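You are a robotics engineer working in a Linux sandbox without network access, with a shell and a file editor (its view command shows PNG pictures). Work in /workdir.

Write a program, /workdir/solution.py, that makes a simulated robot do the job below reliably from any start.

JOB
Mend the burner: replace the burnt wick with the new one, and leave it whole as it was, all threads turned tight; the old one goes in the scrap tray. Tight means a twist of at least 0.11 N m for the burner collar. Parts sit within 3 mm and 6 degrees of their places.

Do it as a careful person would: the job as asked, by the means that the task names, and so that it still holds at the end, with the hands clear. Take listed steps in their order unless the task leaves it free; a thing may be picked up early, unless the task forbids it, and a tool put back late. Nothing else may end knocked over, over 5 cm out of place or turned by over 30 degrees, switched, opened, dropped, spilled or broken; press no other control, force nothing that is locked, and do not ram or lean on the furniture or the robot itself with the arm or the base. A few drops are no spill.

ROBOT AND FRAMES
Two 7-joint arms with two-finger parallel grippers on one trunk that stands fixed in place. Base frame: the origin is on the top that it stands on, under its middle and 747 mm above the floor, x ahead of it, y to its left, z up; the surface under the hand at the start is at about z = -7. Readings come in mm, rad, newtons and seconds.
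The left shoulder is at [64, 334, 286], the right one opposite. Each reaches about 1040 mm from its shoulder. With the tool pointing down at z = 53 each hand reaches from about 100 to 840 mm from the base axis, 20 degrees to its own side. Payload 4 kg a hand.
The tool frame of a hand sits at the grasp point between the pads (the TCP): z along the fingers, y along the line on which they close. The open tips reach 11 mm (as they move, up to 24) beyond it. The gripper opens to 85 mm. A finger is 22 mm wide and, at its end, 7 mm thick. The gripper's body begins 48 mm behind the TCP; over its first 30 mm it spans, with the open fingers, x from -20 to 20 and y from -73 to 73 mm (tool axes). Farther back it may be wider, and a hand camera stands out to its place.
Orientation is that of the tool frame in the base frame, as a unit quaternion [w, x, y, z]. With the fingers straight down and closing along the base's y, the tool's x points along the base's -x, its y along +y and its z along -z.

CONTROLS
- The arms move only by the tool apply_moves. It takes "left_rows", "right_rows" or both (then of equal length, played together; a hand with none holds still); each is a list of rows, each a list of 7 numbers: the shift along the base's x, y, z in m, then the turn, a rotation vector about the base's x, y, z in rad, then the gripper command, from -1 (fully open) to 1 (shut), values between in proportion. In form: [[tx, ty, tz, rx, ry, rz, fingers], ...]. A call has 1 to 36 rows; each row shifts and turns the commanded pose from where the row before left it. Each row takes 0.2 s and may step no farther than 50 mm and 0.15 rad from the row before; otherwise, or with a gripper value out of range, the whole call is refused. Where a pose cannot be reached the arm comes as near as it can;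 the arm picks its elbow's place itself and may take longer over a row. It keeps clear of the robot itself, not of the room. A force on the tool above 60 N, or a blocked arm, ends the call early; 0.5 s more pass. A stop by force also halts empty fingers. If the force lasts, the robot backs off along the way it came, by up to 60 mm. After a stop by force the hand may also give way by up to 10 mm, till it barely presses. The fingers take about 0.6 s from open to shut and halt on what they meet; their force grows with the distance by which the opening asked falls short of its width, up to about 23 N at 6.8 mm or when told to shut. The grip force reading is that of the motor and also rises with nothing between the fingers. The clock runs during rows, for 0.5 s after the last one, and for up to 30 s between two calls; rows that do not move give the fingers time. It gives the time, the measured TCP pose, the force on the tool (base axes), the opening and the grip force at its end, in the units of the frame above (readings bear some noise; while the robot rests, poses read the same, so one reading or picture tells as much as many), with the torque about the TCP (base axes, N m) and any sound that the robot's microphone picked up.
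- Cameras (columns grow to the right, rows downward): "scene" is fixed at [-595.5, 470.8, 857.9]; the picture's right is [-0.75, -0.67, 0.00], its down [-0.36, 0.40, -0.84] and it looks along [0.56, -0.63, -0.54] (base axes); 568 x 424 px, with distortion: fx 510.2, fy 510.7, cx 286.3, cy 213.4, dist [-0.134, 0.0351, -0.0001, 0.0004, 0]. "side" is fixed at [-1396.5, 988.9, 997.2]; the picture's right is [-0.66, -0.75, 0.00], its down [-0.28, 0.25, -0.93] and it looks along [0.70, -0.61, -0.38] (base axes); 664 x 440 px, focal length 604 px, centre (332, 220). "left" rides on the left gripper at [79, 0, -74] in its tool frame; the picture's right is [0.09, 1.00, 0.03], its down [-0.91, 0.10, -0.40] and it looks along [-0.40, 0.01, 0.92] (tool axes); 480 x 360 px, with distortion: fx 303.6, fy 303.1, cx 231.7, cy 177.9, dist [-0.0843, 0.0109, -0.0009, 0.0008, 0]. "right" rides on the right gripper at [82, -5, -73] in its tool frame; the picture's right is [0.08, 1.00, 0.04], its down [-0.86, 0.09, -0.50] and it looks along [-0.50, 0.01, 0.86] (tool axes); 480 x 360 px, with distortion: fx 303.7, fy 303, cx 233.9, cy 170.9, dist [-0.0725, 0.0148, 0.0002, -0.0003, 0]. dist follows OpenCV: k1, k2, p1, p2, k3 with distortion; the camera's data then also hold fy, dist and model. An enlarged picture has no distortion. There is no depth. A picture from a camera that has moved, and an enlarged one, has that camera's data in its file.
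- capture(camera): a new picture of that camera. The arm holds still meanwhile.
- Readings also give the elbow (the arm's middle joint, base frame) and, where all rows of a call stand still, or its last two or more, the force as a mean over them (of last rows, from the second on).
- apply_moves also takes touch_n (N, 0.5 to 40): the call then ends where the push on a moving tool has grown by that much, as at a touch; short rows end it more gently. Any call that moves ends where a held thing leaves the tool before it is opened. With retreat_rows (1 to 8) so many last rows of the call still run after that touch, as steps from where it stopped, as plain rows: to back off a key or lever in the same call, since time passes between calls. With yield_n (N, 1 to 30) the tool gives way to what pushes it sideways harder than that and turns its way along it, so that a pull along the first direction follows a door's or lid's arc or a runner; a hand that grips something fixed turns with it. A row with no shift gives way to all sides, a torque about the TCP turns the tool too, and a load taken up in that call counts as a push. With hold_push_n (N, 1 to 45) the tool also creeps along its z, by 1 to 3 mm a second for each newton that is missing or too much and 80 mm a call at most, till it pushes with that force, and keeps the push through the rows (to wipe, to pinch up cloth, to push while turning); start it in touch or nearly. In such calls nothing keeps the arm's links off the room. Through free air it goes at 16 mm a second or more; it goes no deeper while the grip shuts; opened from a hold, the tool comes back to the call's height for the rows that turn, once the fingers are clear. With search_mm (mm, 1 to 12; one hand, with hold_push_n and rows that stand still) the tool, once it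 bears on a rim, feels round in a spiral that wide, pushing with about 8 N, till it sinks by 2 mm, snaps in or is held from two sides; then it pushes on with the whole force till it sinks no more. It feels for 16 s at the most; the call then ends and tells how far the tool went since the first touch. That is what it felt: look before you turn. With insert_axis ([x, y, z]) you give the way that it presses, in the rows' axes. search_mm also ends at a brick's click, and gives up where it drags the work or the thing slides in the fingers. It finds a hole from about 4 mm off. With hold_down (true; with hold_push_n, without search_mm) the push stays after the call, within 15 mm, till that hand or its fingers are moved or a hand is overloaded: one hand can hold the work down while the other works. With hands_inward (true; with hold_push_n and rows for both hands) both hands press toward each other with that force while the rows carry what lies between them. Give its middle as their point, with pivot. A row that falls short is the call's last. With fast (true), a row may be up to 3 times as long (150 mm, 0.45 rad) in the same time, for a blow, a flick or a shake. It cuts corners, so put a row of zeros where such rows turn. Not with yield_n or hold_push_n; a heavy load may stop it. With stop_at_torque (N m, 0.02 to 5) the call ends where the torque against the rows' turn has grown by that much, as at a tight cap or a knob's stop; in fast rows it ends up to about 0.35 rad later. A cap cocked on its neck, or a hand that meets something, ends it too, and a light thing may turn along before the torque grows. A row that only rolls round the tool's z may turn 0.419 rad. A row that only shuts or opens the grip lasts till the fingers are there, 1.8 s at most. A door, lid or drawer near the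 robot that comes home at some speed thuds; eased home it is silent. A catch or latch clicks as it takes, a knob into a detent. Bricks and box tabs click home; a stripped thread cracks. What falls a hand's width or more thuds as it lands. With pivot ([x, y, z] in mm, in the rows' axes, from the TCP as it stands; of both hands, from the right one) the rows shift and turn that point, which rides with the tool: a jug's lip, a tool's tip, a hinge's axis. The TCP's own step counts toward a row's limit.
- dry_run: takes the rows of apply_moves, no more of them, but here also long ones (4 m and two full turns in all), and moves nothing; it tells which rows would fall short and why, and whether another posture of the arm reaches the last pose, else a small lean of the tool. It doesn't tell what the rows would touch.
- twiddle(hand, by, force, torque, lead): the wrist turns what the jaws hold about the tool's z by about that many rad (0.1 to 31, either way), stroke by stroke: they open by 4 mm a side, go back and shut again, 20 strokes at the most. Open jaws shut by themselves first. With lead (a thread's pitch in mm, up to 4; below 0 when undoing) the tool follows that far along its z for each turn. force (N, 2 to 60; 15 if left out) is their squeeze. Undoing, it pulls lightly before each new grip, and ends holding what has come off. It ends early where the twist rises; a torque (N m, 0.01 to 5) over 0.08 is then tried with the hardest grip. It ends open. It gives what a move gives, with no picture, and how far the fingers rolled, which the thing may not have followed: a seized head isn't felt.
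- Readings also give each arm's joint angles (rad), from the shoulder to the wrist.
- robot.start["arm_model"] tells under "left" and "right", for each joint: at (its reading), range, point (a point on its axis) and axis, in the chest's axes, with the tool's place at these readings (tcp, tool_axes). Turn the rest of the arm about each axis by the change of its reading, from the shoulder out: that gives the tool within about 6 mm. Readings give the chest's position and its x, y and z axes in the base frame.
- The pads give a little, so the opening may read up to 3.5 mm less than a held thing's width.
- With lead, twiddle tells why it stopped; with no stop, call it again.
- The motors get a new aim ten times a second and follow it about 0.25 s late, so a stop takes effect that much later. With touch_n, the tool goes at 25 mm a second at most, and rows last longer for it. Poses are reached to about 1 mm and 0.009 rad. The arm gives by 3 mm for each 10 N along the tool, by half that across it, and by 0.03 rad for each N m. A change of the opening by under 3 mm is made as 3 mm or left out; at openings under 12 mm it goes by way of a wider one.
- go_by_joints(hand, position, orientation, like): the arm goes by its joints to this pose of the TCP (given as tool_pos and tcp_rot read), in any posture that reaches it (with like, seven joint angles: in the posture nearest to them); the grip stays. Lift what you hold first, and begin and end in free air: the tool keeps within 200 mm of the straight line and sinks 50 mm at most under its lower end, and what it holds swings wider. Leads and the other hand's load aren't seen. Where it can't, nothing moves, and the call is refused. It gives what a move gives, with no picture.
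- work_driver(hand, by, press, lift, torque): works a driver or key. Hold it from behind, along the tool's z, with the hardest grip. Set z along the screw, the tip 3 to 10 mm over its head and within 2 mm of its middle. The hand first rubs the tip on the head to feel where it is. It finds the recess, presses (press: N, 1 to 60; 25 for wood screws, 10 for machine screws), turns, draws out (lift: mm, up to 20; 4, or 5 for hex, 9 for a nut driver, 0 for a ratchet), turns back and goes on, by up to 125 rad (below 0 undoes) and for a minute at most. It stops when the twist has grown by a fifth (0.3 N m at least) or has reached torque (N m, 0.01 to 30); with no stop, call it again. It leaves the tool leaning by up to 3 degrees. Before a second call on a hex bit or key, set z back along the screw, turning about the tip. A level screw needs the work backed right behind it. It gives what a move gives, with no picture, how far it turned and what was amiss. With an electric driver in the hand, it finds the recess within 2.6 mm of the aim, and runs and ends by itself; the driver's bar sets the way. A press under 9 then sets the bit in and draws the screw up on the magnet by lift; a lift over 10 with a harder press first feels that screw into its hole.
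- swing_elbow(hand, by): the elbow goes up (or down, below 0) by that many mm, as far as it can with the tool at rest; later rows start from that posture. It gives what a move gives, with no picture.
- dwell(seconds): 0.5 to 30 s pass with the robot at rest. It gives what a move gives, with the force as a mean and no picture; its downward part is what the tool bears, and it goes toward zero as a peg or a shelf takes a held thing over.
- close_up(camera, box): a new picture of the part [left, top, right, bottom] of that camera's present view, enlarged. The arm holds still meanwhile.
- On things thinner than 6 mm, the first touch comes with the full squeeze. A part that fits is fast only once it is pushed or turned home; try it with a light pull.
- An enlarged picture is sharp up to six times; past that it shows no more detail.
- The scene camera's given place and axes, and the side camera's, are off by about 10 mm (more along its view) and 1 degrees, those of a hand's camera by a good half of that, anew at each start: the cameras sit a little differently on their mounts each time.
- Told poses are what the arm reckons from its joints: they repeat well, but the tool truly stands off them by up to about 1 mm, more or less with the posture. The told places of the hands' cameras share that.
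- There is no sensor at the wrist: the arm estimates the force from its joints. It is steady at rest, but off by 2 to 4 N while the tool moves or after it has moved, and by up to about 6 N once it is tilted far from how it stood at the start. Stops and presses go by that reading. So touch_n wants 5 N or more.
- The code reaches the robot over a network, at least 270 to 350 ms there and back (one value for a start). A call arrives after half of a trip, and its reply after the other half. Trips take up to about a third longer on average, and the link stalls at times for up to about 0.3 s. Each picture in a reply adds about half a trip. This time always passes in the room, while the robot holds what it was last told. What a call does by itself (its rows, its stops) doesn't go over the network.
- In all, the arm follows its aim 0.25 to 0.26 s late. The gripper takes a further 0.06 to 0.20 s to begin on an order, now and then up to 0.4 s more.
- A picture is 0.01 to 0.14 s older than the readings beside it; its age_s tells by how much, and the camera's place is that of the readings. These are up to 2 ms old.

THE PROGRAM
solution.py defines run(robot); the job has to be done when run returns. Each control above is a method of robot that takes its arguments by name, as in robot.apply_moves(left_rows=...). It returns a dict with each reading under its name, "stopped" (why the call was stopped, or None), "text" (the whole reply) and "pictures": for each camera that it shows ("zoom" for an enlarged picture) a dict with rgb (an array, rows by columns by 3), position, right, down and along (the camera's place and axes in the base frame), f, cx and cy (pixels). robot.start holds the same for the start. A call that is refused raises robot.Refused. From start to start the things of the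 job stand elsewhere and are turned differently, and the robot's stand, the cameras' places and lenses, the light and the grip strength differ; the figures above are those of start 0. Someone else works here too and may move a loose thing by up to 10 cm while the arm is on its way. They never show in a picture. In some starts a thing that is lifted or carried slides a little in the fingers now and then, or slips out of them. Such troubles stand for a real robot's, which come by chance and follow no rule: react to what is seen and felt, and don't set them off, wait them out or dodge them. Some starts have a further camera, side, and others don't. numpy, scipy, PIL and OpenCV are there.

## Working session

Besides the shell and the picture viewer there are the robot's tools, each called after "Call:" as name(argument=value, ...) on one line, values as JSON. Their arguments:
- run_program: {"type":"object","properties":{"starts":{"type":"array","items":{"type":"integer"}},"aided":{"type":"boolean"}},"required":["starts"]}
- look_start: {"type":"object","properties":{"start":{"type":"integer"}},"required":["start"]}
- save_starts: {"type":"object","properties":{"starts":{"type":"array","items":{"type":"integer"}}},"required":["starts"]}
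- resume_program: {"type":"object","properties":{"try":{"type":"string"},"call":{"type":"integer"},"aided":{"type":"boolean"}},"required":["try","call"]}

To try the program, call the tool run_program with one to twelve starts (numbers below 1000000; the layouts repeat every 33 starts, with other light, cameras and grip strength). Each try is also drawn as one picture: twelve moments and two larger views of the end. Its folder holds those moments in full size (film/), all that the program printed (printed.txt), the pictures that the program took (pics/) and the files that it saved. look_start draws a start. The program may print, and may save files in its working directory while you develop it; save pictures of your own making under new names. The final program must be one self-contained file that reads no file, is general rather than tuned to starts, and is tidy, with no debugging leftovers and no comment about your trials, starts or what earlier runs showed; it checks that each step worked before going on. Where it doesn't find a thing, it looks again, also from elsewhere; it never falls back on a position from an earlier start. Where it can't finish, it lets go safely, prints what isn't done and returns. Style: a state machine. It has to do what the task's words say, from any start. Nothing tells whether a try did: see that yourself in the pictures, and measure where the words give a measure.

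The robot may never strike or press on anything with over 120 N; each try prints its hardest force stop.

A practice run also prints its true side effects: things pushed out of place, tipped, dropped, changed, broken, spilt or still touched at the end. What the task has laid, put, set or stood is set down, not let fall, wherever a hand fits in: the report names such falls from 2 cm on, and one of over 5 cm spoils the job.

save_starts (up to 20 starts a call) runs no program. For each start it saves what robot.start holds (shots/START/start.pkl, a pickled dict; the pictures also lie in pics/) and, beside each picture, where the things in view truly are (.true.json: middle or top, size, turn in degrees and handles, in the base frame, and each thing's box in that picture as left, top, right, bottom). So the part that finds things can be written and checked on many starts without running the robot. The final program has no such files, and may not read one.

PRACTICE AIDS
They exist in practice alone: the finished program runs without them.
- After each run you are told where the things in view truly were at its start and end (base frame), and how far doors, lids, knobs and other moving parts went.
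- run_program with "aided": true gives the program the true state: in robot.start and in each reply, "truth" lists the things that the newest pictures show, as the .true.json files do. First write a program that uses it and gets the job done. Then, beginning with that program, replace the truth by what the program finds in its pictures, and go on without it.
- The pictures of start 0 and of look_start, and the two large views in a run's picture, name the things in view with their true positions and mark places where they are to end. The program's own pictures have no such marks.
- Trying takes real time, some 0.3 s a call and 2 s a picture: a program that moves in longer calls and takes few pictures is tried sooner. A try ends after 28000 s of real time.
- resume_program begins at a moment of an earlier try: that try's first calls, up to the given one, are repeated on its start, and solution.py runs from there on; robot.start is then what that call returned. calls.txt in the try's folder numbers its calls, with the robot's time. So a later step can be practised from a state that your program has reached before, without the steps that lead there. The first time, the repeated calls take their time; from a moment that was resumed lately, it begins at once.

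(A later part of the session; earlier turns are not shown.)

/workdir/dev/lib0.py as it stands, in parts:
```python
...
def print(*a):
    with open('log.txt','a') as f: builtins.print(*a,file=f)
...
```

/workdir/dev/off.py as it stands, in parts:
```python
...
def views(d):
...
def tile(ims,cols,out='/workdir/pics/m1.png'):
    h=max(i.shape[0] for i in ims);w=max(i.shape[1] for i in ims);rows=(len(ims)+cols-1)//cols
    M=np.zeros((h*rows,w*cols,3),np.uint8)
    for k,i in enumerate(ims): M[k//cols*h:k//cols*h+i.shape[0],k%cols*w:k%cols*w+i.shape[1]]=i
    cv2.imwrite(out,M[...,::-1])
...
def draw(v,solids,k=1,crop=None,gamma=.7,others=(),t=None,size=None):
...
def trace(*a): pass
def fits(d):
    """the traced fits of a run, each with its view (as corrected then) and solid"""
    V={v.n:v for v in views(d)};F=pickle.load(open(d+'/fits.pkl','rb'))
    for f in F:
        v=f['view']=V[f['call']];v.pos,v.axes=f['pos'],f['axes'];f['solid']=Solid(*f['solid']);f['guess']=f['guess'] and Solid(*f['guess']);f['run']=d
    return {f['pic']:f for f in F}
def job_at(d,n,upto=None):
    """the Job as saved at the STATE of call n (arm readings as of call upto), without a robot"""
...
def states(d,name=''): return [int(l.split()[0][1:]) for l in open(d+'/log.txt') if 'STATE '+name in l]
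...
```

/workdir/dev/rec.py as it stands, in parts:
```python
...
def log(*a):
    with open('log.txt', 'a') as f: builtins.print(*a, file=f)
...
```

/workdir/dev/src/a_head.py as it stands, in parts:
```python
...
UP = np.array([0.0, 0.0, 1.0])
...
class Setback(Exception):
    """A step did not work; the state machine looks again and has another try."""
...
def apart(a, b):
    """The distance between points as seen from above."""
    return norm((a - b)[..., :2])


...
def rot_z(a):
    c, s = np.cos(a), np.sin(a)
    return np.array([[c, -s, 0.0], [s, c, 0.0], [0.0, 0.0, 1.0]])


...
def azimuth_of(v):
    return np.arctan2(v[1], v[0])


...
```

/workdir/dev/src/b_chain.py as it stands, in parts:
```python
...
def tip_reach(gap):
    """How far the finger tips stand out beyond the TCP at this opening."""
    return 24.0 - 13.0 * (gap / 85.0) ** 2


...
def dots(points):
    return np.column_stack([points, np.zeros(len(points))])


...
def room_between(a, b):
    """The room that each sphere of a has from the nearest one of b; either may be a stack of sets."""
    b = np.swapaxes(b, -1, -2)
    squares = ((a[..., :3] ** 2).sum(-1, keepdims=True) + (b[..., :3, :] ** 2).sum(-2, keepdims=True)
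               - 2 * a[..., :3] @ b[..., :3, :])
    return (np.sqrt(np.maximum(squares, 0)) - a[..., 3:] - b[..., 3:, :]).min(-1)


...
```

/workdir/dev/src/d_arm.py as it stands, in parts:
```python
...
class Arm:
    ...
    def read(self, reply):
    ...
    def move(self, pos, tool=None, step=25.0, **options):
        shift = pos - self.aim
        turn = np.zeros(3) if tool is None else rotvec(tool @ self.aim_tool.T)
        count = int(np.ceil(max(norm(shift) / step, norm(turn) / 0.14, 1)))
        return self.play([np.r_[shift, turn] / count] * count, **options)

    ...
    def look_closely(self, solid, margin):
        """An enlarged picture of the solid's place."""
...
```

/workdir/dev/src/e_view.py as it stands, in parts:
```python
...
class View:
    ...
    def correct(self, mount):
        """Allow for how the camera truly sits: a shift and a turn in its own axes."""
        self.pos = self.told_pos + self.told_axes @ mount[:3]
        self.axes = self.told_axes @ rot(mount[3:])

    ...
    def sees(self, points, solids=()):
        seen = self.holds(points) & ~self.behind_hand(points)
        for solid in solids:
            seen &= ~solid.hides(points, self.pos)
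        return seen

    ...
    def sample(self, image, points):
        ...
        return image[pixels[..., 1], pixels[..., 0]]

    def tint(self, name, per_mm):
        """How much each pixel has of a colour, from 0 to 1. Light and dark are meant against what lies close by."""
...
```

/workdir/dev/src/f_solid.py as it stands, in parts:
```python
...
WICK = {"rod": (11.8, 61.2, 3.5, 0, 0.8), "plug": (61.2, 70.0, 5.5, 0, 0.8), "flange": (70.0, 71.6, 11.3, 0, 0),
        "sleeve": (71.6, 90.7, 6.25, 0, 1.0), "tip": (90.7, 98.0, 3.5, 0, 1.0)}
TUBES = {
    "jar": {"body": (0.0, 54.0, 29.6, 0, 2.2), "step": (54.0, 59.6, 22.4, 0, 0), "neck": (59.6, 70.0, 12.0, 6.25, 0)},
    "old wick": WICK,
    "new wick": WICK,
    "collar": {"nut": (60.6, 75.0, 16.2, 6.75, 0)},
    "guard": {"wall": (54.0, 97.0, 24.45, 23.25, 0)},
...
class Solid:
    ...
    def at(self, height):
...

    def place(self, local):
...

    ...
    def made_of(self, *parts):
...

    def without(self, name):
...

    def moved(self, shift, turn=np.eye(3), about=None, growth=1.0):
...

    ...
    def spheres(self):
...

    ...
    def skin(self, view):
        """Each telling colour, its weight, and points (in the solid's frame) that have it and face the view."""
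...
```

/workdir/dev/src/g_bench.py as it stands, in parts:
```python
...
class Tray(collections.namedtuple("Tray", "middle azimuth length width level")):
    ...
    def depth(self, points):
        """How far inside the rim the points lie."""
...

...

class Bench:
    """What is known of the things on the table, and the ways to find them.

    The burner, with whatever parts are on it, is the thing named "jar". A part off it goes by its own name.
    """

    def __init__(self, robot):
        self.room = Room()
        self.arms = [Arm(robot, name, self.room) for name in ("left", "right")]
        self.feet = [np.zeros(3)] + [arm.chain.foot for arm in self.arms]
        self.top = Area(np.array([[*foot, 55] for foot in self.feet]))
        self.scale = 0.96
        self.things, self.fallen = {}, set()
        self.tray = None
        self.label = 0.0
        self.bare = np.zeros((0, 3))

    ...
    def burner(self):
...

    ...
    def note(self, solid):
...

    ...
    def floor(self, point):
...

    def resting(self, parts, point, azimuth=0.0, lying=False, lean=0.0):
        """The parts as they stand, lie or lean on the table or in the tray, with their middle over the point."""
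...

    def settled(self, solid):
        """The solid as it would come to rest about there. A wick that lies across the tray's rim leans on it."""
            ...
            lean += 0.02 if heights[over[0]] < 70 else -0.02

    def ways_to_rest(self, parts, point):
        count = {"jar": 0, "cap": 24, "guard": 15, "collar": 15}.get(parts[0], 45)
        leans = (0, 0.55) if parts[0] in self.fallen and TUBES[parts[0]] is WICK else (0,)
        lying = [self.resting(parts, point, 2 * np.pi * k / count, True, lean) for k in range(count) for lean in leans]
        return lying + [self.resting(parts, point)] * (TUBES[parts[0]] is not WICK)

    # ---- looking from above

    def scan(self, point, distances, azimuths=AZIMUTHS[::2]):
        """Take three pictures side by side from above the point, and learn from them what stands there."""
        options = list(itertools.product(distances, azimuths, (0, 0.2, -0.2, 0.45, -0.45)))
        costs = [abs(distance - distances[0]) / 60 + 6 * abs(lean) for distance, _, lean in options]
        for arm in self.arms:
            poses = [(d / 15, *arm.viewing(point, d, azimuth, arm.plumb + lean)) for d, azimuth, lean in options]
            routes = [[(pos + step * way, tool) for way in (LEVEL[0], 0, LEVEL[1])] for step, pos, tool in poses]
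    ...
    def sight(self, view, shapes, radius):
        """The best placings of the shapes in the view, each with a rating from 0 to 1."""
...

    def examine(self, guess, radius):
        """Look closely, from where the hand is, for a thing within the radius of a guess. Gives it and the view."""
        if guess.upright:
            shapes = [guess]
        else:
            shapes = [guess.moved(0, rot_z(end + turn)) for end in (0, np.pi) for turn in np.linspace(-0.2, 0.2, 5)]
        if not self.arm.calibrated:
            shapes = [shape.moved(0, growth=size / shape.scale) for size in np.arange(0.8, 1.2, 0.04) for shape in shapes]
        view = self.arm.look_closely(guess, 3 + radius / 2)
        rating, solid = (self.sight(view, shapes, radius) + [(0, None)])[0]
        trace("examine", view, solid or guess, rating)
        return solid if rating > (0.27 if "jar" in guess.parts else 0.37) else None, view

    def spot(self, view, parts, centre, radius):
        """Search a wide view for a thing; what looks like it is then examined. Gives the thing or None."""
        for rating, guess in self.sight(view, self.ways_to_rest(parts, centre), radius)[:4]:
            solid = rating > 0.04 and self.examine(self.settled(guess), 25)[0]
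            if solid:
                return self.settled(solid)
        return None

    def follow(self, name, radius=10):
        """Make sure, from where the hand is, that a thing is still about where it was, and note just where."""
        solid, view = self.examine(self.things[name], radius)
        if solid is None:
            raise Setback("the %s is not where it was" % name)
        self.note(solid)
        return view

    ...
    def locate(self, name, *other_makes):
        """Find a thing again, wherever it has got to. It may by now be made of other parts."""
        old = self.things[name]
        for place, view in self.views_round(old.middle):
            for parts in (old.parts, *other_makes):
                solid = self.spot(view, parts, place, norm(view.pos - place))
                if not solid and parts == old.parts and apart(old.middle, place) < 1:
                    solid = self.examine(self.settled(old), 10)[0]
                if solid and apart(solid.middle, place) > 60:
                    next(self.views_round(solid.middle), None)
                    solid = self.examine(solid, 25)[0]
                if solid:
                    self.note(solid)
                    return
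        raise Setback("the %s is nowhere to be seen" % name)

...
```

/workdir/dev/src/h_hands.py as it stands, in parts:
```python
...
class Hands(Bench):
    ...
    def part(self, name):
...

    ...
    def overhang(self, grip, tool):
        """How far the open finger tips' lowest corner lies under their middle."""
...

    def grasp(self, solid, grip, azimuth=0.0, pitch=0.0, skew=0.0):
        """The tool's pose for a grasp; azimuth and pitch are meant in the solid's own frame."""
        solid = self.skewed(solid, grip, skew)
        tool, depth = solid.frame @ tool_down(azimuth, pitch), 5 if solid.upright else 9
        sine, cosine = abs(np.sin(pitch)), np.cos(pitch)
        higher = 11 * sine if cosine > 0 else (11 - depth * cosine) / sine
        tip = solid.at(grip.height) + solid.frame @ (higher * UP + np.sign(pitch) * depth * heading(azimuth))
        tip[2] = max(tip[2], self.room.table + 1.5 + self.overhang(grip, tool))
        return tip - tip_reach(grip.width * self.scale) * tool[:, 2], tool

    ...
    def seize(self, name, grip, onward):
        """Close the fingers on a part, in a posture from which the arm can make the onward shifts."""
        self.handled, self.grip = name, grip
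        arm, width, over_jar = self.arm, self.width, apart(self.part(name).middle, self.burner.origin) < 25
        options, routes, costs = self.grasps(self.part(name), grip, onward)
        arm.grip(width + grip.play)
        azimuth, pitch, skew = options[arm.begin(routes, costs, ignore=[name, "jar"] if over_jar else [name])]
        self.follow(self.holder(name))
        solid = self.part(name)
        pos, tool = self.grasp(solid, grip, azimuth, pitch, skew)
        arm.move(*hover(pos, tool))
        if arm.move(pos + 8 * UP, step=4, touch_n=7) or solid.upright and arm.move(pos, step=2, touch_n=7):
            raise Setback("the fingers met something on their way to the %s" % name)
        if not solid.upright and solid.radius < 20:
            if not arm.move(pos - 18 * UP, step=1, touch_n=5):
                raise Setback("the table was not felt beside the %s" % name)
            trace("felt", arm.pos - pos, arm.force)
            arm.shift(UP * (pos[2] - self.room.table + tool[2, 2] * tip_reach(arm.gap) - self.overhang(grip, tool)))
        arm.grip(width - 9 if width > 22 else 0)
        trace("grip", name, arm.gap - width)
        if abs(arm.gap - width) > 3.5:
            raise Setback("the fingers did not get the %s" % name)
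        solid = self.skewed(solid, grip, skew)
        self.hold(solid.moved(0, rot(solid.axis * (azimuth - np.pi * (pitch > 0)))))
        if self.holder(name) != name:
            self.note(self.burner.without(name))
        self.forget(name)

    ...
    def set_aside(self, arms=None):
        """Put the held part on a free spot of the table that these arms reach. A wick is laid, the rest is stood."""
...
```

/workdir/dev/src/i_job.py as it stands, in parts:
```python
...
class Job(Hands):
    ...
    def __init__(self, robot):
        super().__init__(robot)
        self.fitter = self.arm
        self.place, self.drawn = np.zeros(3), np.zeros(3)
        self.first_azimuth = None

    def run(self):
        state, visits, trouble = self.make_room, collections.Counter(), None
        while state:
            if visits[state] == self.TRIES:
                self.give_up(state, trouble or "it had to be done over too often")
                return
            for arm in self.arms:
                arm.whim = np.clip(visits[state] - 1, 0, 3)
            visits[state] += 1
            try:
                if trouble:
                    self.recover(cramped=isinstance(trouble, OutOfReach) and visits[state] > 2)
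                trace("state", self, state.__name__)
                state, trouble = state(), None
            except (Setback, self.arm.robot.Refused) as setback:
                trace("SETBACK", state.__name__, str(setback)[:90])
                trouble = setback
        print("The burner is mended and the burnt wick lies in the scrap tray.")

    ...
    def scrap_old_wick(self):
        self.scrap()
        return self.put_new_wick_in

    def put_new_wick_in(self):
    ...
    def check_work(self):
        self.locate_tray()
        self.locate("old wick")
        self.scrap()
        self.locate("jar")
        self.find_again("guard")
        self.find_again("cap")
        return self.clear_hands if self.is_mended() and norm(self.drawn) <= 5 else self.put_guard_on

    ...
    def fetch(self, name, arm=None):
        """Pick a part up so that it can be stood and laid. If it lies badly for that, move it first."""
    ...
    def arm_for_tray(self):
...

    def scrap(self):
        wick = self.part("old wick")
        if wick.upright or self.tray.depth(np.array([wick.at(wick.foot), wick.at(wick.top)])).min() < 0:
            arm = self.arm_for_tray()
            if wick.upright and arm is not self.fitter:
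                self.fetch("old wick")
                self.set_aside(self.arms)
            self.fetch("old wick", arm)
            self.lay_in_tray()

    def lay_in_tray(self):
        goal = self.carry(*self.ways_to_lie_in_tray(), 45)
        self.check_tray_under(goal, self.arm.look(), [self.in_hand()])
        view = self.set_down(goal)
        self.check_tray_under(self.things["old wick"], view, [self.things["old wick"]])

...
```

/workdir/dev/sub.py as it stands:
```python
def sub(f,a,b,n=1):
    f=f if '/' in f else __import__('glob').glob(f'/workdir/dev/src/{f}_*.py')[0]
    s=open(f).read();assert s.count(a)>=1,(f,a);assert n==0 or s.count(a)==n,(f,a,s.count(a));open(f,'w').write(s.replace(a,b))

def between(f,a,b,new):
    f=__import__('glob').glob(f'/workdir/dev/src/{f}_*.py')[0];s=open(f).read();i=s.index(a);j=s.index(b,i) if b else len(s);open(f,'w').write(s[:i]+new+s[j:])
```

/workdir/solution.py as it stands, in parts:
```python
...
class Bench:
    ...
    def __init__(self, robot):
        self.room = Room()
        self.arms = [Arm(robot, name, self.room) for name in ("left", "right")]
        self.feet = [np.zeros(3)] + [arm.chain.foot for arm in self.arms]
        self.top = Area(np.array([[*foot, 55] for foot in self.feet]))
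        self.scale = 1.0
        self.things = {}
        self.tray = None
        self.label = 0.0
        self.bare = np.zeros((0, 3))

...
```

View /workdir/pics/m1.png

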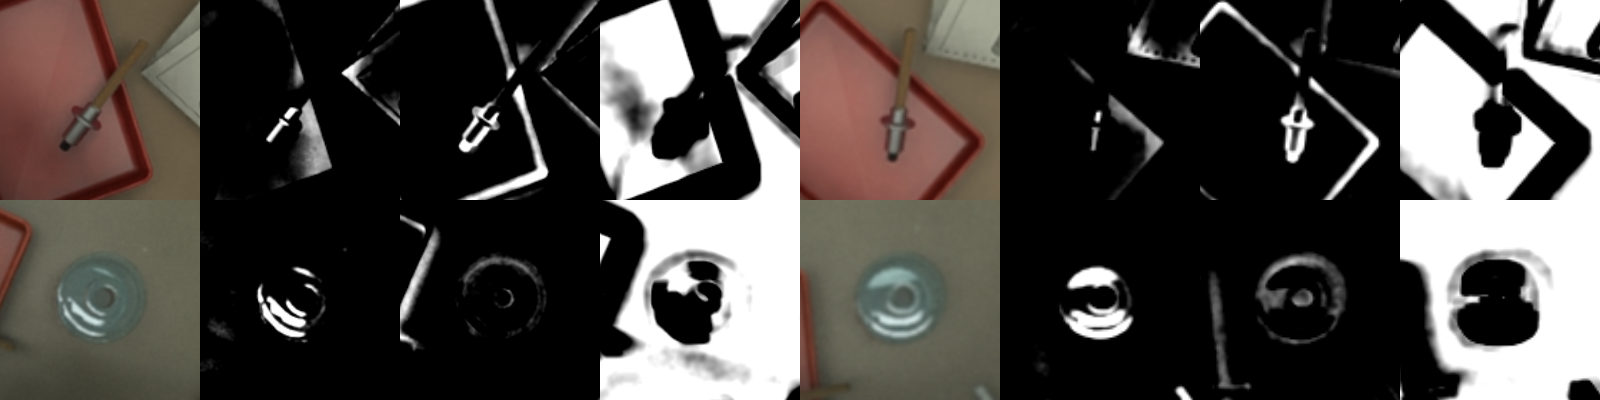

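```bash
cd /workdir/dev && python - <<'EOF'
from sub import *
between('g','    def ways_to_rest(','    # ---- looking from above','''    def ways_to_rest(self, parts, point):
        count = {"jar": 0, "cap": 24, "guard": 15, "collar": 15}.get(parts[0], 45)
        lying = [self.resting(parts, point, 2 * np.pi * k / count, lying=True) for k in range(count)]
        return lying + [self.resting(parts, point)] * (TUBES[parts[0]] is not WICK)

''')
sub('g','''        self.things, self.fallen = {}, set()
''','''        self.things = {}
''')
sub('g','''    def spot(self, view''','''    def gaps_in_red(self, view, name):
        """Where a wick would lie to hide the most of what is not red in the tray; a guess for each way round."""
        line, tray = np.arange(-110, 111, 1.5), self.tray
        grid = tray.middle + np.stack(np.meshgrid(line, line, [-8.0]), -1).reshape(-1, 3)
        others = [thing for other, thing in self.things.items() if other != name]
        grid = grid[(tray.depth(grid) > 3) & (view.sample(view.tint("red", 1), grid) < tray.level)]
        grid = grid[view.sees(grid, others) & (room_between(dots(grid), np.vstack([o.spheres() for o in others])) > 10)]
        grid = grid[cKDTree(grid).query_ball_point(grid, 5, return_length=True) > 10]
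        if len(grid) < 15:
            return []
        centre = np.median(grid, axis=0)
        way = np.linalg.svd(grid - centre, full_matrices=False)[2][0]
        return [self.resting([name], centre + shift * way, azimuth_of(end * way), lying=True)
                for shift in (0, -25, 25) for end in (-1, 1)]

    def spot(self, view''')
EOF
cd ..; cat > dev/o1.py <<'EOF'
exec(open('/workdir/dev/off.py').read())
ims=[]
for d,n0 in(('runs/036_start20',385),('runs/036_start25',320)):
  job=job_at(d,states(d,'scrap')[0]);M={a.name:a.mount for a in job.arms};job.note(job.burner.without('old wick'))
  V=[v for v in views(d) if n0<v.n<n0+600];T=job.tray.middle
  W=[v for v in V if not v.zoomed and v.sees(job.tray.spheres()[:,:3]).all()][1::3][:3]
  for v in W:
    v.correct(M[v.hand]);G=job.gaps_in_red(v,'old wick');F=[]
    for g in G:
        g=job.settled(g);F+=job.sight(v,[g.moved(0, rot_z(end + turn)) for end in (0, np.pi) for turn in np.linspace(-0.2, 0.2, 5)],25)[:1]
    print(v.n,['%.2f'%r for r,s in F])
    if F: ims.append(draw(v,[max(F,key=lambda f:f[0])[1],G[0]],crop=90,size=200));GG=G
  for v in [v for v in V if v.zoomed and v.sees(GG[0].place(np.array([[0,0,30.],[0,0,80]]))).all()][:3]:
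    v.correct(M[v.hand]);F=[]
    for g in GG:
        g=job.settled(g);F+=job.sight(v,[g.moved(0, rot_z(end + turn)) for end in (0, np.pi) for turn in np.linspace(-0.2, 0.2, 5)],25)[:1]
    r,s=max(F,key=lambda f:f[0]);s2=job.settled(s);r2,s3=job.sight(v,[s2],10)[0]
    print(' zoom',v.n,['%.2f'%r for r,s in F],s.middle,np.degrees(np.arccos([s.axis[2],s2.axis[2],s3.axis[2]])).round(),'%.2f'%r2,s3.middle);ims.append(draw(v,[s3],crop=60,size=200))
tile(ims,6)
EOF
OMP_NUM_THREADS=1 python dev/o1.py
```

```text
402 ['0.41', '0.54', '0.16', '0.17', '0.53', '0.52']
411 ['0.46', '0.50', '0.24', '0.27', '0.54', '0.54']
421 ['0.31', '0.55', '0.20', '0.23', '0.54', '0.55']
 zoom 449 ['0.22', '0.58', '0.17', '0.17', '0.55', '0.54'] [309.98  58.39  14.22] [112. 110. 112.] 0.57 [309.86  58.26  15.5 ]
 zoom 457 ['0.24', '0.65', '0.16', '0.16', '0.63', '0.62'] [310.33  58.01  14.22] [112. 110. 113.] 0.67 [310.18  58.12  15.5 ]
 zoom 497 ['0.25', '0.64', '0.22', '0.22', '0.47', '0.52'] [308.7   55.9   14.22] [112. 110. 112.] 0.65 [309.31  56.46  15.5 ]
334 ['0.44', '0.28', '0.42', '0.41', '0.29', '0.26']
341 ['0.40', '0.28', '0.25', '0.25', '0.28', '0.32']
354 ['0.29', '0.28', '0.30', '0.26', '0.28', '0.17']
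 zoom 326 ['0.39', '0.24', '0.60', '0.28', '0.25', '0.25'] [199.3   47.9   15.31] [115. 111. 114.] 0.55 [196.11  50.29  11.6 ]
 zoom 387 ['0.56', '0.19', '0.64', '0.47', '0.18', '0.20'] [198.36  47.49  15.31] [115. 111. 114.] 0.64 [197.68  48.7   11.6 ]
 zoom 414 ['0.23', '0.22', '0.48', '0.41', '0.20', '0.21'] [195.4   48.27  15.31] [114. 111. 114.] 0.49 [196.84  47.32  11.6 ]
```

View /workdir/pics/m1.png

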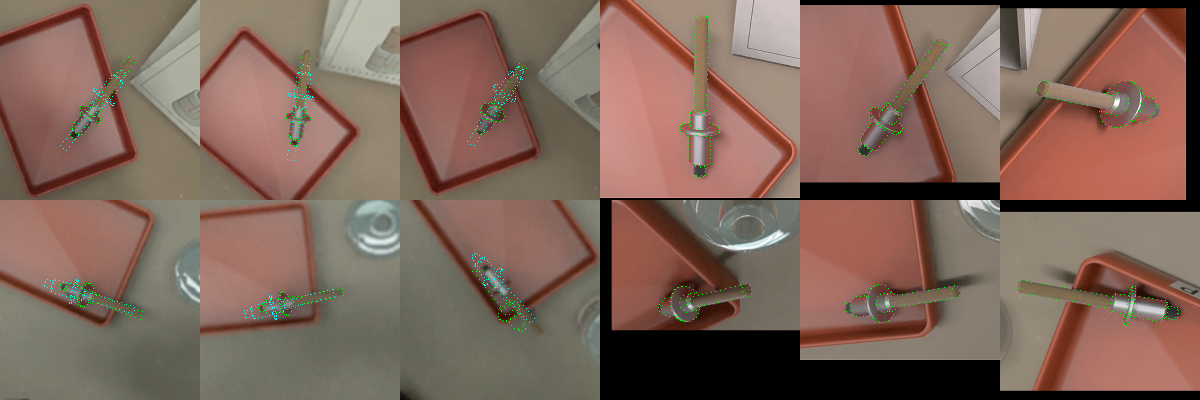

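```bash
cd /workdir; cat > dev/o1.py <<'EOF'
exec(open('/workdir/dev/off.py').read())
import multiprocessing as mp
def work(d):
    out=[]
    if not os.path.exists(d+'/fits.pkl'): return out
    for f in fits(d).values():
        s,v=f['solid'],f['view']
        if f['kind']=='examine' and s.tubes==WICK and f['u']>.37 and f['truth'] and apart(s.middle,np.array(f['truth']['centre']))<10:
            P=[s.place(l) for _,_,l in s.skin(v)][:3];P=[p[v.sees(p)] for p in P]
            if len(P)==3 and all(len(p) for p in P):
                rod,_,tip=(np.log(np.median(v.sample(v.rgb,p),axis=0)+5.) for p in P);out.append((s.parts[0]=='old wick',*(tip-rod),rod[0]-rod[2]))
    return out
if __name__=='__main__':
  with mp.Pool(2) as p: X=np.array(sum(p.map(work,sorted(glob.glob('runs/03[457]_start*')),1),[]),float)
  for k in (0,1): print('old' if k else 'new',(X[:,0]==k).sum(),'\n',np.percentile(X[X[:,0]==k,1:],[0,1,10,50,90,99,100],axis=0).T)
EOF
OMP_NUM_THREADS=1 python dev/o1.py
```

```text
new 162 
 [[-0.75 -0.55 -0.26 -0.04  0.15  0.71  0.74]
 [-0.77 -0.54 -0.27 -0.05  0.14  0.69  0.73]
 [-0.81 -0.53 -0.28 -0.05  0.13  0.73  0.75]
 [-0.04 -0.03  0.04  0.13  0.23  0.28  0.29]]
old 65 
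 [[-1.32 -1.26 -1.09 -0.99 -0.88 -0.7  -0.69]
 [-1.1  -1.08 -0.88 -0.77 -0.65 -0.52 -0.48]
 [-0.69 -0.68 -0.56 -0.4  -0.21 -0.11  0.  ]
 [ 0.4   0.46  0.56  0.68  0.86  0.95  1.01]]
```

```bash
cd /workdir/dev && python - <<'EOF'
from sub import *
between('g','    def examine(','    def follow(','''    def examine(self, guess, radius, other_guesses=()):
        """Look closely, from where the hand is, for a thing within the radius of a guess. Gives it and the view."""
        view, found = self.arm.look_closely(guess, 3 + radius / 2 + radius * bool(other_guesses)), [(0, None)]
        turns = [0] if guess.upright else [end + turn for end in (0, np.pi) for turn in np.linspace(-0.2, 0.2, 5)]
        sizes = [guess.scale] if self.arm.calibrated else np.arange(0.8, 1.2, 0.04)
        for one in (guess, *other_guesses):
            shapes = [one.moved(0, rot_z(turn), growth=size / one.scale) for size in sizes for turn in turns]
            found += self.sight(view, shapes, radius)
        rating, solid = max(found, key=lambda entry: entry[0])
        trace("examine", view, solid or guess, rating)
        return solid if rating > (0.27 if "jar" in guess.parts else 0.37) else None, view

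    def gaps_in_red(self, view, name):
        """Guesses at a wick that lies in the tray or leans on its rim, from the gap that it leaves in the red."""
        line, tray = np.arange(-110, 111, 1.5), self.tray
        grid = tray.middle + np.stack(np.meshgrid(line, line, [-8.0]), -1).reshape(-1, 3)
        grid = grid[(tray.depth(grid) > 3) & (view.sample(view.tint("red", 1), grid) < tray.level)]
        for other in self.things.values():
            if other.parts[0] != name:
                grid = grid[view.sees(grid, [other]) & (room_between(dots(grid), other.spheres()) > 10)]
        grid = grid[cKDTree(grid).query_ball_point(grid, 5, return_length=True) > 10]
        if len(grid) < 15:
            return []
        centre = np.median(grid, axis=0)
        way = np.linalg.svd(grid - centre, full_matrices=False)[2][0]
        return [self.resting([name], centre + shift * way, azimuth_of(end * way), lying=True)
                for shift in (0, -25, 25) for end in (-1, 1)]

    def guesses(self, view, parts, centre, radius):
        """For each thing in a wide view that might be these parts, a list of guesses at how they rest."""
        if TUBES[parts[0]] is WICK and self.arm.calibrated:
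            yield self.gaps_in_red(view, parts[0])
        for rating, guess in self.sight(view, self.ways_to_rest(parts, centre), radius)[:4]:
            yield [guess] * int(rating > 0.04)
        if parts[0] in self.things and apart(self.things[parts[0]].middle, centre) < 1:
            yield [self.things[parts[0]].made_of(*parts)]

    def spot(self, view, parts, centre, radius):
        """Search a wide view for a thing; what looks like it is then examined. Gives the thing or None."""
        has_twin = TUBES[parts[0]] is WICK and {"old wick", "new wick"} <= set(self.things)
        for guesses in filter(None, self.guesses(view, parts, centre, radius)):
            first, *rest = map(self.settled, guesses)
            solid, close_view = self.examine(first, 25, rest)
            if solid and (not has_twin or looks_burnt(close_view, solid) == (parts[0] == "old wick")):
                return self.settled(solid)
        return None

''')
sub('g','''                if not solid and parts == old.parts and apart(old.middle, place) < 1:
                    solid = self.examine(self.settled(old), 10)[0]
''','')
sub('g','''class Bench:''','''def looks_burnt(view, wick):
    """A burnt wick is brown with a black tip; a new one is white all over."""
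    rod, tip = (np.log(np.median(view.sample(view.rgb, wick.place(heights[:, None] * UP)), axis=0) + 5.0)
                for heights in (np.arange(20, 55), np.arange(94, 98)))
    return rod[0] - rod[2] + 0.3 * (rod[0] - tip[0]) > 0.58


class Bench:''')
sub('h','''        tip[2] = max(tip[2], self.room.table + 1.5''','''        tip[2] = max(tip[2], self.floor(tip) + 1.5''')
sub('h','''        if not solid.upright and solid.radius < 20:
            if not arm.move(pos - 18 * UP, step=1, touch_n=5):
                raise Setback("the table was not felt beside the %s" % name)
            trace("felt", arm.pos - pos, arm.force)
            arm.shift(UP * (pos[2] - self.room.table + tool[2, 2] * tip_reach(arm.gap) - self.overhang(grip, tool)))
''','''        if headroom < 10:
            if not arm.move(pos - 18 * UP, step=1, touch_n=5):
                raise Setback("the table was not felt beside the %s" % name)
            trace("felt", arm.pos - pos, arm.force)
            arm.shift(headroom * UP)
''')
sub('h','''        if arm.move(pos + 8 * UP, step=4, touch_n=7) or solid.upright and arm.move(pos, step=2, touch_n=7):
''','''        tip = pos + tip_reach(arm.gap) * tool[:, 2]
        headroom = np.inf if solid.upright else tip[2] - self.overhang(grip, tool) - self.floor(tip)
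        if arm.move(pos + 8 * UP, step=4, touch_n=7) or headroom >= 10 and arm.move(pos, step=2, touch_n=7):
''')
sub('h','headroom','spare',0)
sub('i','''        state, visits, trouble = self.make_room, collections.Counter(), None
''','''        state, visits, trouble = self.make_room, self.visits, None
''')
sub('i','''        self.fitter = self.arm
''','''        self.visits = collections.Counter()
        self.fitter = self.arm
''')
sub('i','''        self.scrap()
        return self.put_new_wick_in
''','''        """A wick that has fallen into the tray is laid down anew, if the hand can get at it."""
        if self.visits[self.scrap_old_wick] < 4 or not self.is_scrapped():
            self.scrap()
        return self.put_new_wick_in
''')
sub('i','''        self.locate("old wick")
        self.scrap()
''','''        self.locate("old wick")
        if not self.is_scrapped():
            self.scrap()
''')
between('i','    def scrap(self):','    def lay_in_tray','''    def is_scrapped(self):
        wick = self.part("old wick")
        return not wick.upright and self.tray.depth(np.array([wick.at(wick.foot), wick.at(wick.top)])).min() > 0

    def scrap(self):
        arm = self.arm_for_tray()
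        if self.part("old wick").upright and arm is not self.fitter:
            self.fetch("old wick")
            self.set_aside(self.arms)
        self.fetch("old wick", arm)
        self.lay_in_tray()

''')
EOF
cd ..; cat dev/mkres.py; grep -n "STATE scrap" runs/036_start2[05]/log.txt | cut -c1-100 | sed -n '1,2p;8,9p'
```

```text
"""mkres.py RUN START CALL [state] -> dev/res.py (build with it after trace.py; then resume_program try=RUN_startN call=CALL)"""
import sys,pickle,zlib,base64
d=f'/workdir/runs/{int(sys.argv[1]):03d}_start{sys.argv[2]}';n=int(sys.argv[3])
C=pickle.load(open(d+'/record.pkl','rb'));S=pickle.load(open(f'{d}/s{n:03d}.pkl','rb'))
if len(sys.argv)>4: S['state']=sys.argv[4]
last={}
for c in C[:n+1]:
    if isinstance(c[2],dict): last.update(c[2])
blob=base64.b64encode(zlib.compress(pickle.dumps((C[0][2],last,S))))
open('/workdir/dev/res.py','w').write('''

import zlib,base64
def _inner_run(robot):
    start,last,S=pickle.loads(zlib.decompress(base64.b64decode(%r)))
    for p in start['pictures'].values(): p['rgb']=np.zeros((360,480,3),'uint8')
    robot.start=start;job=Job(robot);r=job.room;A={a.name:a for a in job.arms}
    job.arms=[A[a[0]] for a in S['arms']]
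    for m,a in zip(job.arms,S['arms']):
        _,m.mount,m.calibrated,m.aim,m.aim_tool,m.opening,m.load=a;m.read(last)
    vars(job).update(S['plain']);vars(job).update({k:A[v] for k,v in S['armrefs'].items()})
    vars(job.top).update(S['top']);vars(r.indoors).update(S['indoors']);r.table=S['table'];r.set_points(S['points']);r.unseen=S['unseen'].astype(float)
    for t in S['things'].values(): job.note(Solid(*t))
    job.held=S['held'] and Solid(*S['held']);job.tray=S['tray'] and Tray(*S['tray'])
    job.make_room=getattr(job,S['state']);job.run()
'''%blob)
print(S['state'],C[n][0],'refused before:',sum(isinstance(c[2],str) for c in C[:n+1]),'t',last['time'])
runs/036_start20/log.txt:88:#366 STATE scrap_old_wick left t 762.5 cpu 180
runs/036_start25/log.txt:81:#295 STATE scrap_old_wick left t 617.9 cpu 118
```

```bash
cd /workdir && ls && wc -l dev/src/* && cat dev/build.sh dev/final.sh
```

```text
__pycache__
bak
dev
mont.py
pics
runs
shots
solution.py
start0
tab.py
    92 dev/src/a_head.py
   104 dev/src/b_chain.py
    51 dev/src/c_room.py
   244 dev/src/d_arm.py
   153 dev/src/e_view.py
   271 dev/src/f_solid.py
   430 dev/src/g_bench.py
   344 dev/src/h_hands.py
   417 dev/src/i_job.py
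  2106 total
#!/bin/sh
cd /workdir; cat dev/src/*.py "$@" > solution.py; python -m py_compile solution.py
#!/bin/sh
cd /workdir; cat dev/src/*.py | grep -v '^ *trace(' > solution.py; python -m py_compile solution.py; grep -c trace solution.py; awk 'length>120' solution.py | wc -l
```

```bash
cd /workdir && cat dev/src/a_head.py dev/src/b_chain.py dev/src/c_room.py
```

```text
"""Mend the spirit burner: change its burnt wick for the new one.

Lengths are in mm and angles in rad, in the base frame unless said otherwise.
"""
import collections
import contextlib
import itertools

import cv2
import numpy as np
from scipy import ndimage
from scipy.spatial import ConvexHull, cKDTree
from scipy.spatial.transform import Rotation

UP = np.array([0.0, 0.0, 1.0])
LEVEL = np.eye(3)[:2]
AZIMUTHS = np.arange(24) * np.pi / 12


class Setback(Exception):
    """A step did not work; the state machine looks again and has another try."""


class Stuck(Setback):
    """A part does not come off."""


class OutOfReach(Setback):
    """The arm has no posture in which it could do the step."""


# ---------------------------------------------------------------- geometry

def unit(v):
    return v / np.maximum(np.linalg.norm(v, axis=-1, keepdims=True), 1e-9)


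def norm(v):
    return np.linalg.norm(v, axis=-1)


def apart(a, b):
    """The distance between points as seen from above."""
    return norm((a - b)[..., :2])


def ramp(value, zero, one):
    return np.clip((value - zero) / (one - zero), 0, 1)


def wrap(angle):
    return (angle + np.pi) % (2 * np.pi) - np.pi


def rot(vector):
    return Rotation.from_rotvec(vector).as_matrix()


def rotvec(matrix):
    return Rotation.from_matrix(matrix).as_rotvec()


def rot_z(a):
    c, s = np.cos(a), np.sin(a)
    return np.array([[c, -s, 0.0], [s, c, 0.0], [0.0, 0.0, 1.0]])


def rot_y(a):
    c, s = np.cos(a), np.sin(a)
    return np.array([[c, 0.0, s], [0.0, 1.0, 0.0], [-s, 0.0, c]])


def heading(azimuth):
    return np.array([np.cos(azimuth), np.sin(azimuth), 0.0])


def azimuth_of(v):
    return np.arctan2(v[1], v[0])


def angle_between(a, b):
    return np.arctan2(norm(np.cross(a, b)), a @ b)


def swing(a, b):
    """The shortest turn that takes direction a to direction b."""
    return rot(unit(np.cross(a, b)) * angle_between(a, b))


def tool_down(azimuth, pitch=0.0):
    """Fingers down with the camera towards azimuth; pitch swings the fingers that way."""
    return rot_z(azimuth) @ rot_y(-pitch) @ np.diag([1.0, -1.0, -1.0])


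# ---------------------------------------------------------------- the robot's shape

def beads(a, b, radius, count):
    """A row of spheres (x, y, z, radius) from a to b."""
    return np.column_stack([np.linspace(a, b, count), np.full(count, float(radius))])


MAST = np.vstack([beads([0, 0, 15], [0, 0, 75], 54, 3),
                  beads([38, -12, 112], [-110, -12, 125], 22, 9),
                  beads([38, 12, 112], [-110, 12, 125], 22, 9),
                  beads([-22, 0, 125], [-172, 0, 736], 26, 28),
                  beads([-130, -30, 815], [-130, 30, 815], 70, 2)])
HAND = np.vstack([beads([0, 0, -105], [0, 0, -280], 42, 6),
                  beads([0, -22, -72], [0, 22, -72], 25, 3),
                  beads([88, 0, -90], [60, 0, -125], 27, 2),
                  beads([62, -28, -160], [62, 28, -160], 25, 3),
                  beads([-48, 0, -100], [-48, 0, -115], 27, 2)])


def tip_reach(gap):
    """How far the finger tips stand out beyond the TCP at this opening."""
    return 24.0 - 13.0 * (gap / 85.0) ** 2


def finger_beads(gap):
    out, tip = gap / 2, tip_reach(gap)
    one = np.vstack([beads([-6, out + 4, tip - 5], [6, out + 4, tip - 5], 6, 2),
                     beads([0, out + 7, tip - 18], [0, out + 12, tip - 40], 13, 2),
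                     beads([0, out + 18, tip - 55], [0, 42 + out / 3, -72], 19, 2)])
    return np.vstack([one, one * [1, -1, 1, 1]])


def dots(points):
    return np.column_stack([points, np.zeros(len(points))])


def carried(spheres, tcp, tool):
    """Spheres given in the tool frame, at each of a stack of poses."""
    placed = np.repeat(spheres[None], len(tcp), axis=0)
    placed[..., :3] = tcp[:, None] + spheres[:, :3] @ tool.transpose(0, 2, 1)
    return placed


def room_between(a, b):
    """The room that each sphere of a has from the nearest one of b; either may be a stack of sets."""
    b = np.swapaxes(b, -1, -2)
    squares = ((a[..., :3] ** 2).sum(-1, keepdims=True) + (b[..., :3, :] ** 2).sum(-2, keepdims=True)
               - 2 * a[..., :3] @ b[..., :3, :])
    return (np.sqrt(np.maximum(squares, 0)) - a[..., 3:] - b[..., 3:, :]).min(-1)


class Chain:
    """Kinematics of one arm. The methods take a stack of postures."""

    def __init__(self, start, name):
        model = start["arm_model"][name]
        frame, origin = np.array(start["chest axes"]), np.array(start["chest position"])
        self.at = np.array(model["at"])
        self.low, self.high = np.array(model["range"]).T
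        self.points = np.array(model["point"]) @ frame + origin
        self.axes = unit(np.array(model["axis"]) @ frame)
        self.tcp = np.array(model["tcp"]) @ frame + origin
        self.tool = rot(rotvec((np.array(model["tool_axes"]) @ frame).T))
        self.foot = self.points[0] * [1, 1, 0]
        self.column = beads(self.foot, self.foot + self.points[1, 2] * UP, 56, 9)

    def forward(self, q):
        """Points on the joints' axes, those axes, the TCP and the tool's orientation."""
        turn, shift = np.broadcast_to(np.eye(3), (len(q), 3, 3)), np.zeros((len(q), 3))
        points, axes = np.empty((2, len(q), 7, 3))
        for j, angle in enumerate((q - self.at).T[:, :, None, None]):
            points[:, j], axes[:, j] = turn @ self.points[j] + shift, turn @ self.axes[j]
            k = np.cross(np.eye(3), self.axes[j])
            turn = turn @ (np.eye(3) + np.sin(angle) * k + (1 - np.cos(angle)) * (k @ k))
            shift = points[:, j] - turn @ self.points[j]
        return points, axes, turn @ self.tcp + shift, turn @ self.tool

    def solve(self, q, pos, tool, rounds, keep_off=None):
        """Move the postures towards the poses by least joint motion; also give what is left over."""
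        for _ in range(rounds):
            points, axes, tcp, turn = self.forward(q)
            miss = np.hstack([(pos - tcp) / 1000, rotvec(tool @ turn.transpose(0, 2, 1))])
            jacobian = np.concatenate([np.cross(axes, tcp[:, None] - points) / 1000, axes], axis=2)
            square = jacobian.transpose(0, 2, 1) @ jacobian + 1e-5 * np.eye(6)
            step = (jacobian @ np.linalg.solve(square, miss[..., None]))[..., 0]
            q = q + step / np.maximum(1, np.abs(step).max(1, keepdims=True) / 0.7)
            if keep_off is not None:
                q = np.clip(wrap(q), self.low + keep_off, self.high - keep_off)
        return q, np.abs(miss).max(1)

    def margin(self, q):
        return np.minimum(q - self.low, self.high - q).min(-1)

    def spheres(self, q, in_hand):
        """Shoulder and upper arm, elbow and forearm, and hand as three stacks of spheres."""
        points, axes, tcp, tool = self.forward(q)
        along, across = np.linspace(0, 1, 7)[1:-1, None], np.array([[-24.0], [24.0]])
        parts = [np.hstack([points[:, [j]] + across * axes[:, [j]],
                            points[:, [j]] * (1 - along) + points[:, [j + 2]] * along]) for j in (1, 3)]
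        parts[1] = np.hstack([parts[1], points[:, [5]] + across * axes[:, [5]]])
        upper, fore = (np.pad(part, ((0, 0), (0, 0), (0, 1)), constant_values=52) for part in parts)
        return upper, fore, carried(in_hand, tcp, tool)


# ---------------------------------------------------------------- the surroundings

class Area:
    """A convex area, seen from above."""

    def __init__(self, spheres):
        self.corners = np.zeros((0, 2))
        self.widen(spheres)

    def widen(self, spheres):
        places = spheres[:, None, :2] + spheres[:, None, 3:] * np.array([heading(a)[:2] for a in AZIMUTHS[::2]])
        hull = ConvexHull(np.vstack([self.corners, places.reshape(-1, 2)]))
        self.corners, self.sides = hull.points[hull.vertices], hull.equations

    def depth(self, points):
        return -(points[..., :2] @ self.sides[:, :2].T + self.sides[:, 2]).max(-1)


class Room:
    """What the arms keep clear of: the table, the walls, known solids, seen points and all that is unseen."""

    CELL, SPAN, TALLEST, AMPLE = 20.0, 1700.0, 310.0, 45.0

    def __init__(self):
        self.table = 0.0
        self.solids = {}
        self.set_points(np.zeros((0, 3)))
        self.indoors = Area(MAST)
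        line = np.arange(-self.SPAN, self.SPAN, self.CELL) + self.CELL / 2
        self.cells = np.stack(np.meshgrid(line, line, [0.0], indexing="ij"), -1)[:, :, 0]
        self.unseen = np.full(self.cells.shape[:2], self.TALLEST)

    def set_points(self, points):
        self.points, self.tree = points, cKDTree(points)

    def unseen_height(self, points):
        """How high a thing could stand at these places without having been noticed."""
        index = ((points[..., :2] + self.SPAN) / self.CELL).astype(int)
        return self.unseen[index[..., 0], index[..., 1]]

    def clearance(self, spheres, ignore=()):
        """The room, up to AMPLE, that each sphere has."""
        above = spheres[..., 2] - self.table - self.unseen_height(spheres)
        room = np.minimum(np.minimum(above, self.indoors.depth(spheres)) - spheres[..., 3], self.AMPLE)
        low = spheres[..., 2] - spheres[..., 3] < self.TALLEST + 2 * self.AMPLE
        near = self.tree.query(spheres[low][:, :3], distance_upper_bound=55 + self.AMPLE)[0]
        room[low] = np.minimum(room[low], near - spheres[low][:, 3])
        solids = [MAST] + [solid for name, solid in self.solids.items() if name not in ignore]
        return np.minimum(room, room_between(spheres, np.vstack(solids)))
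```

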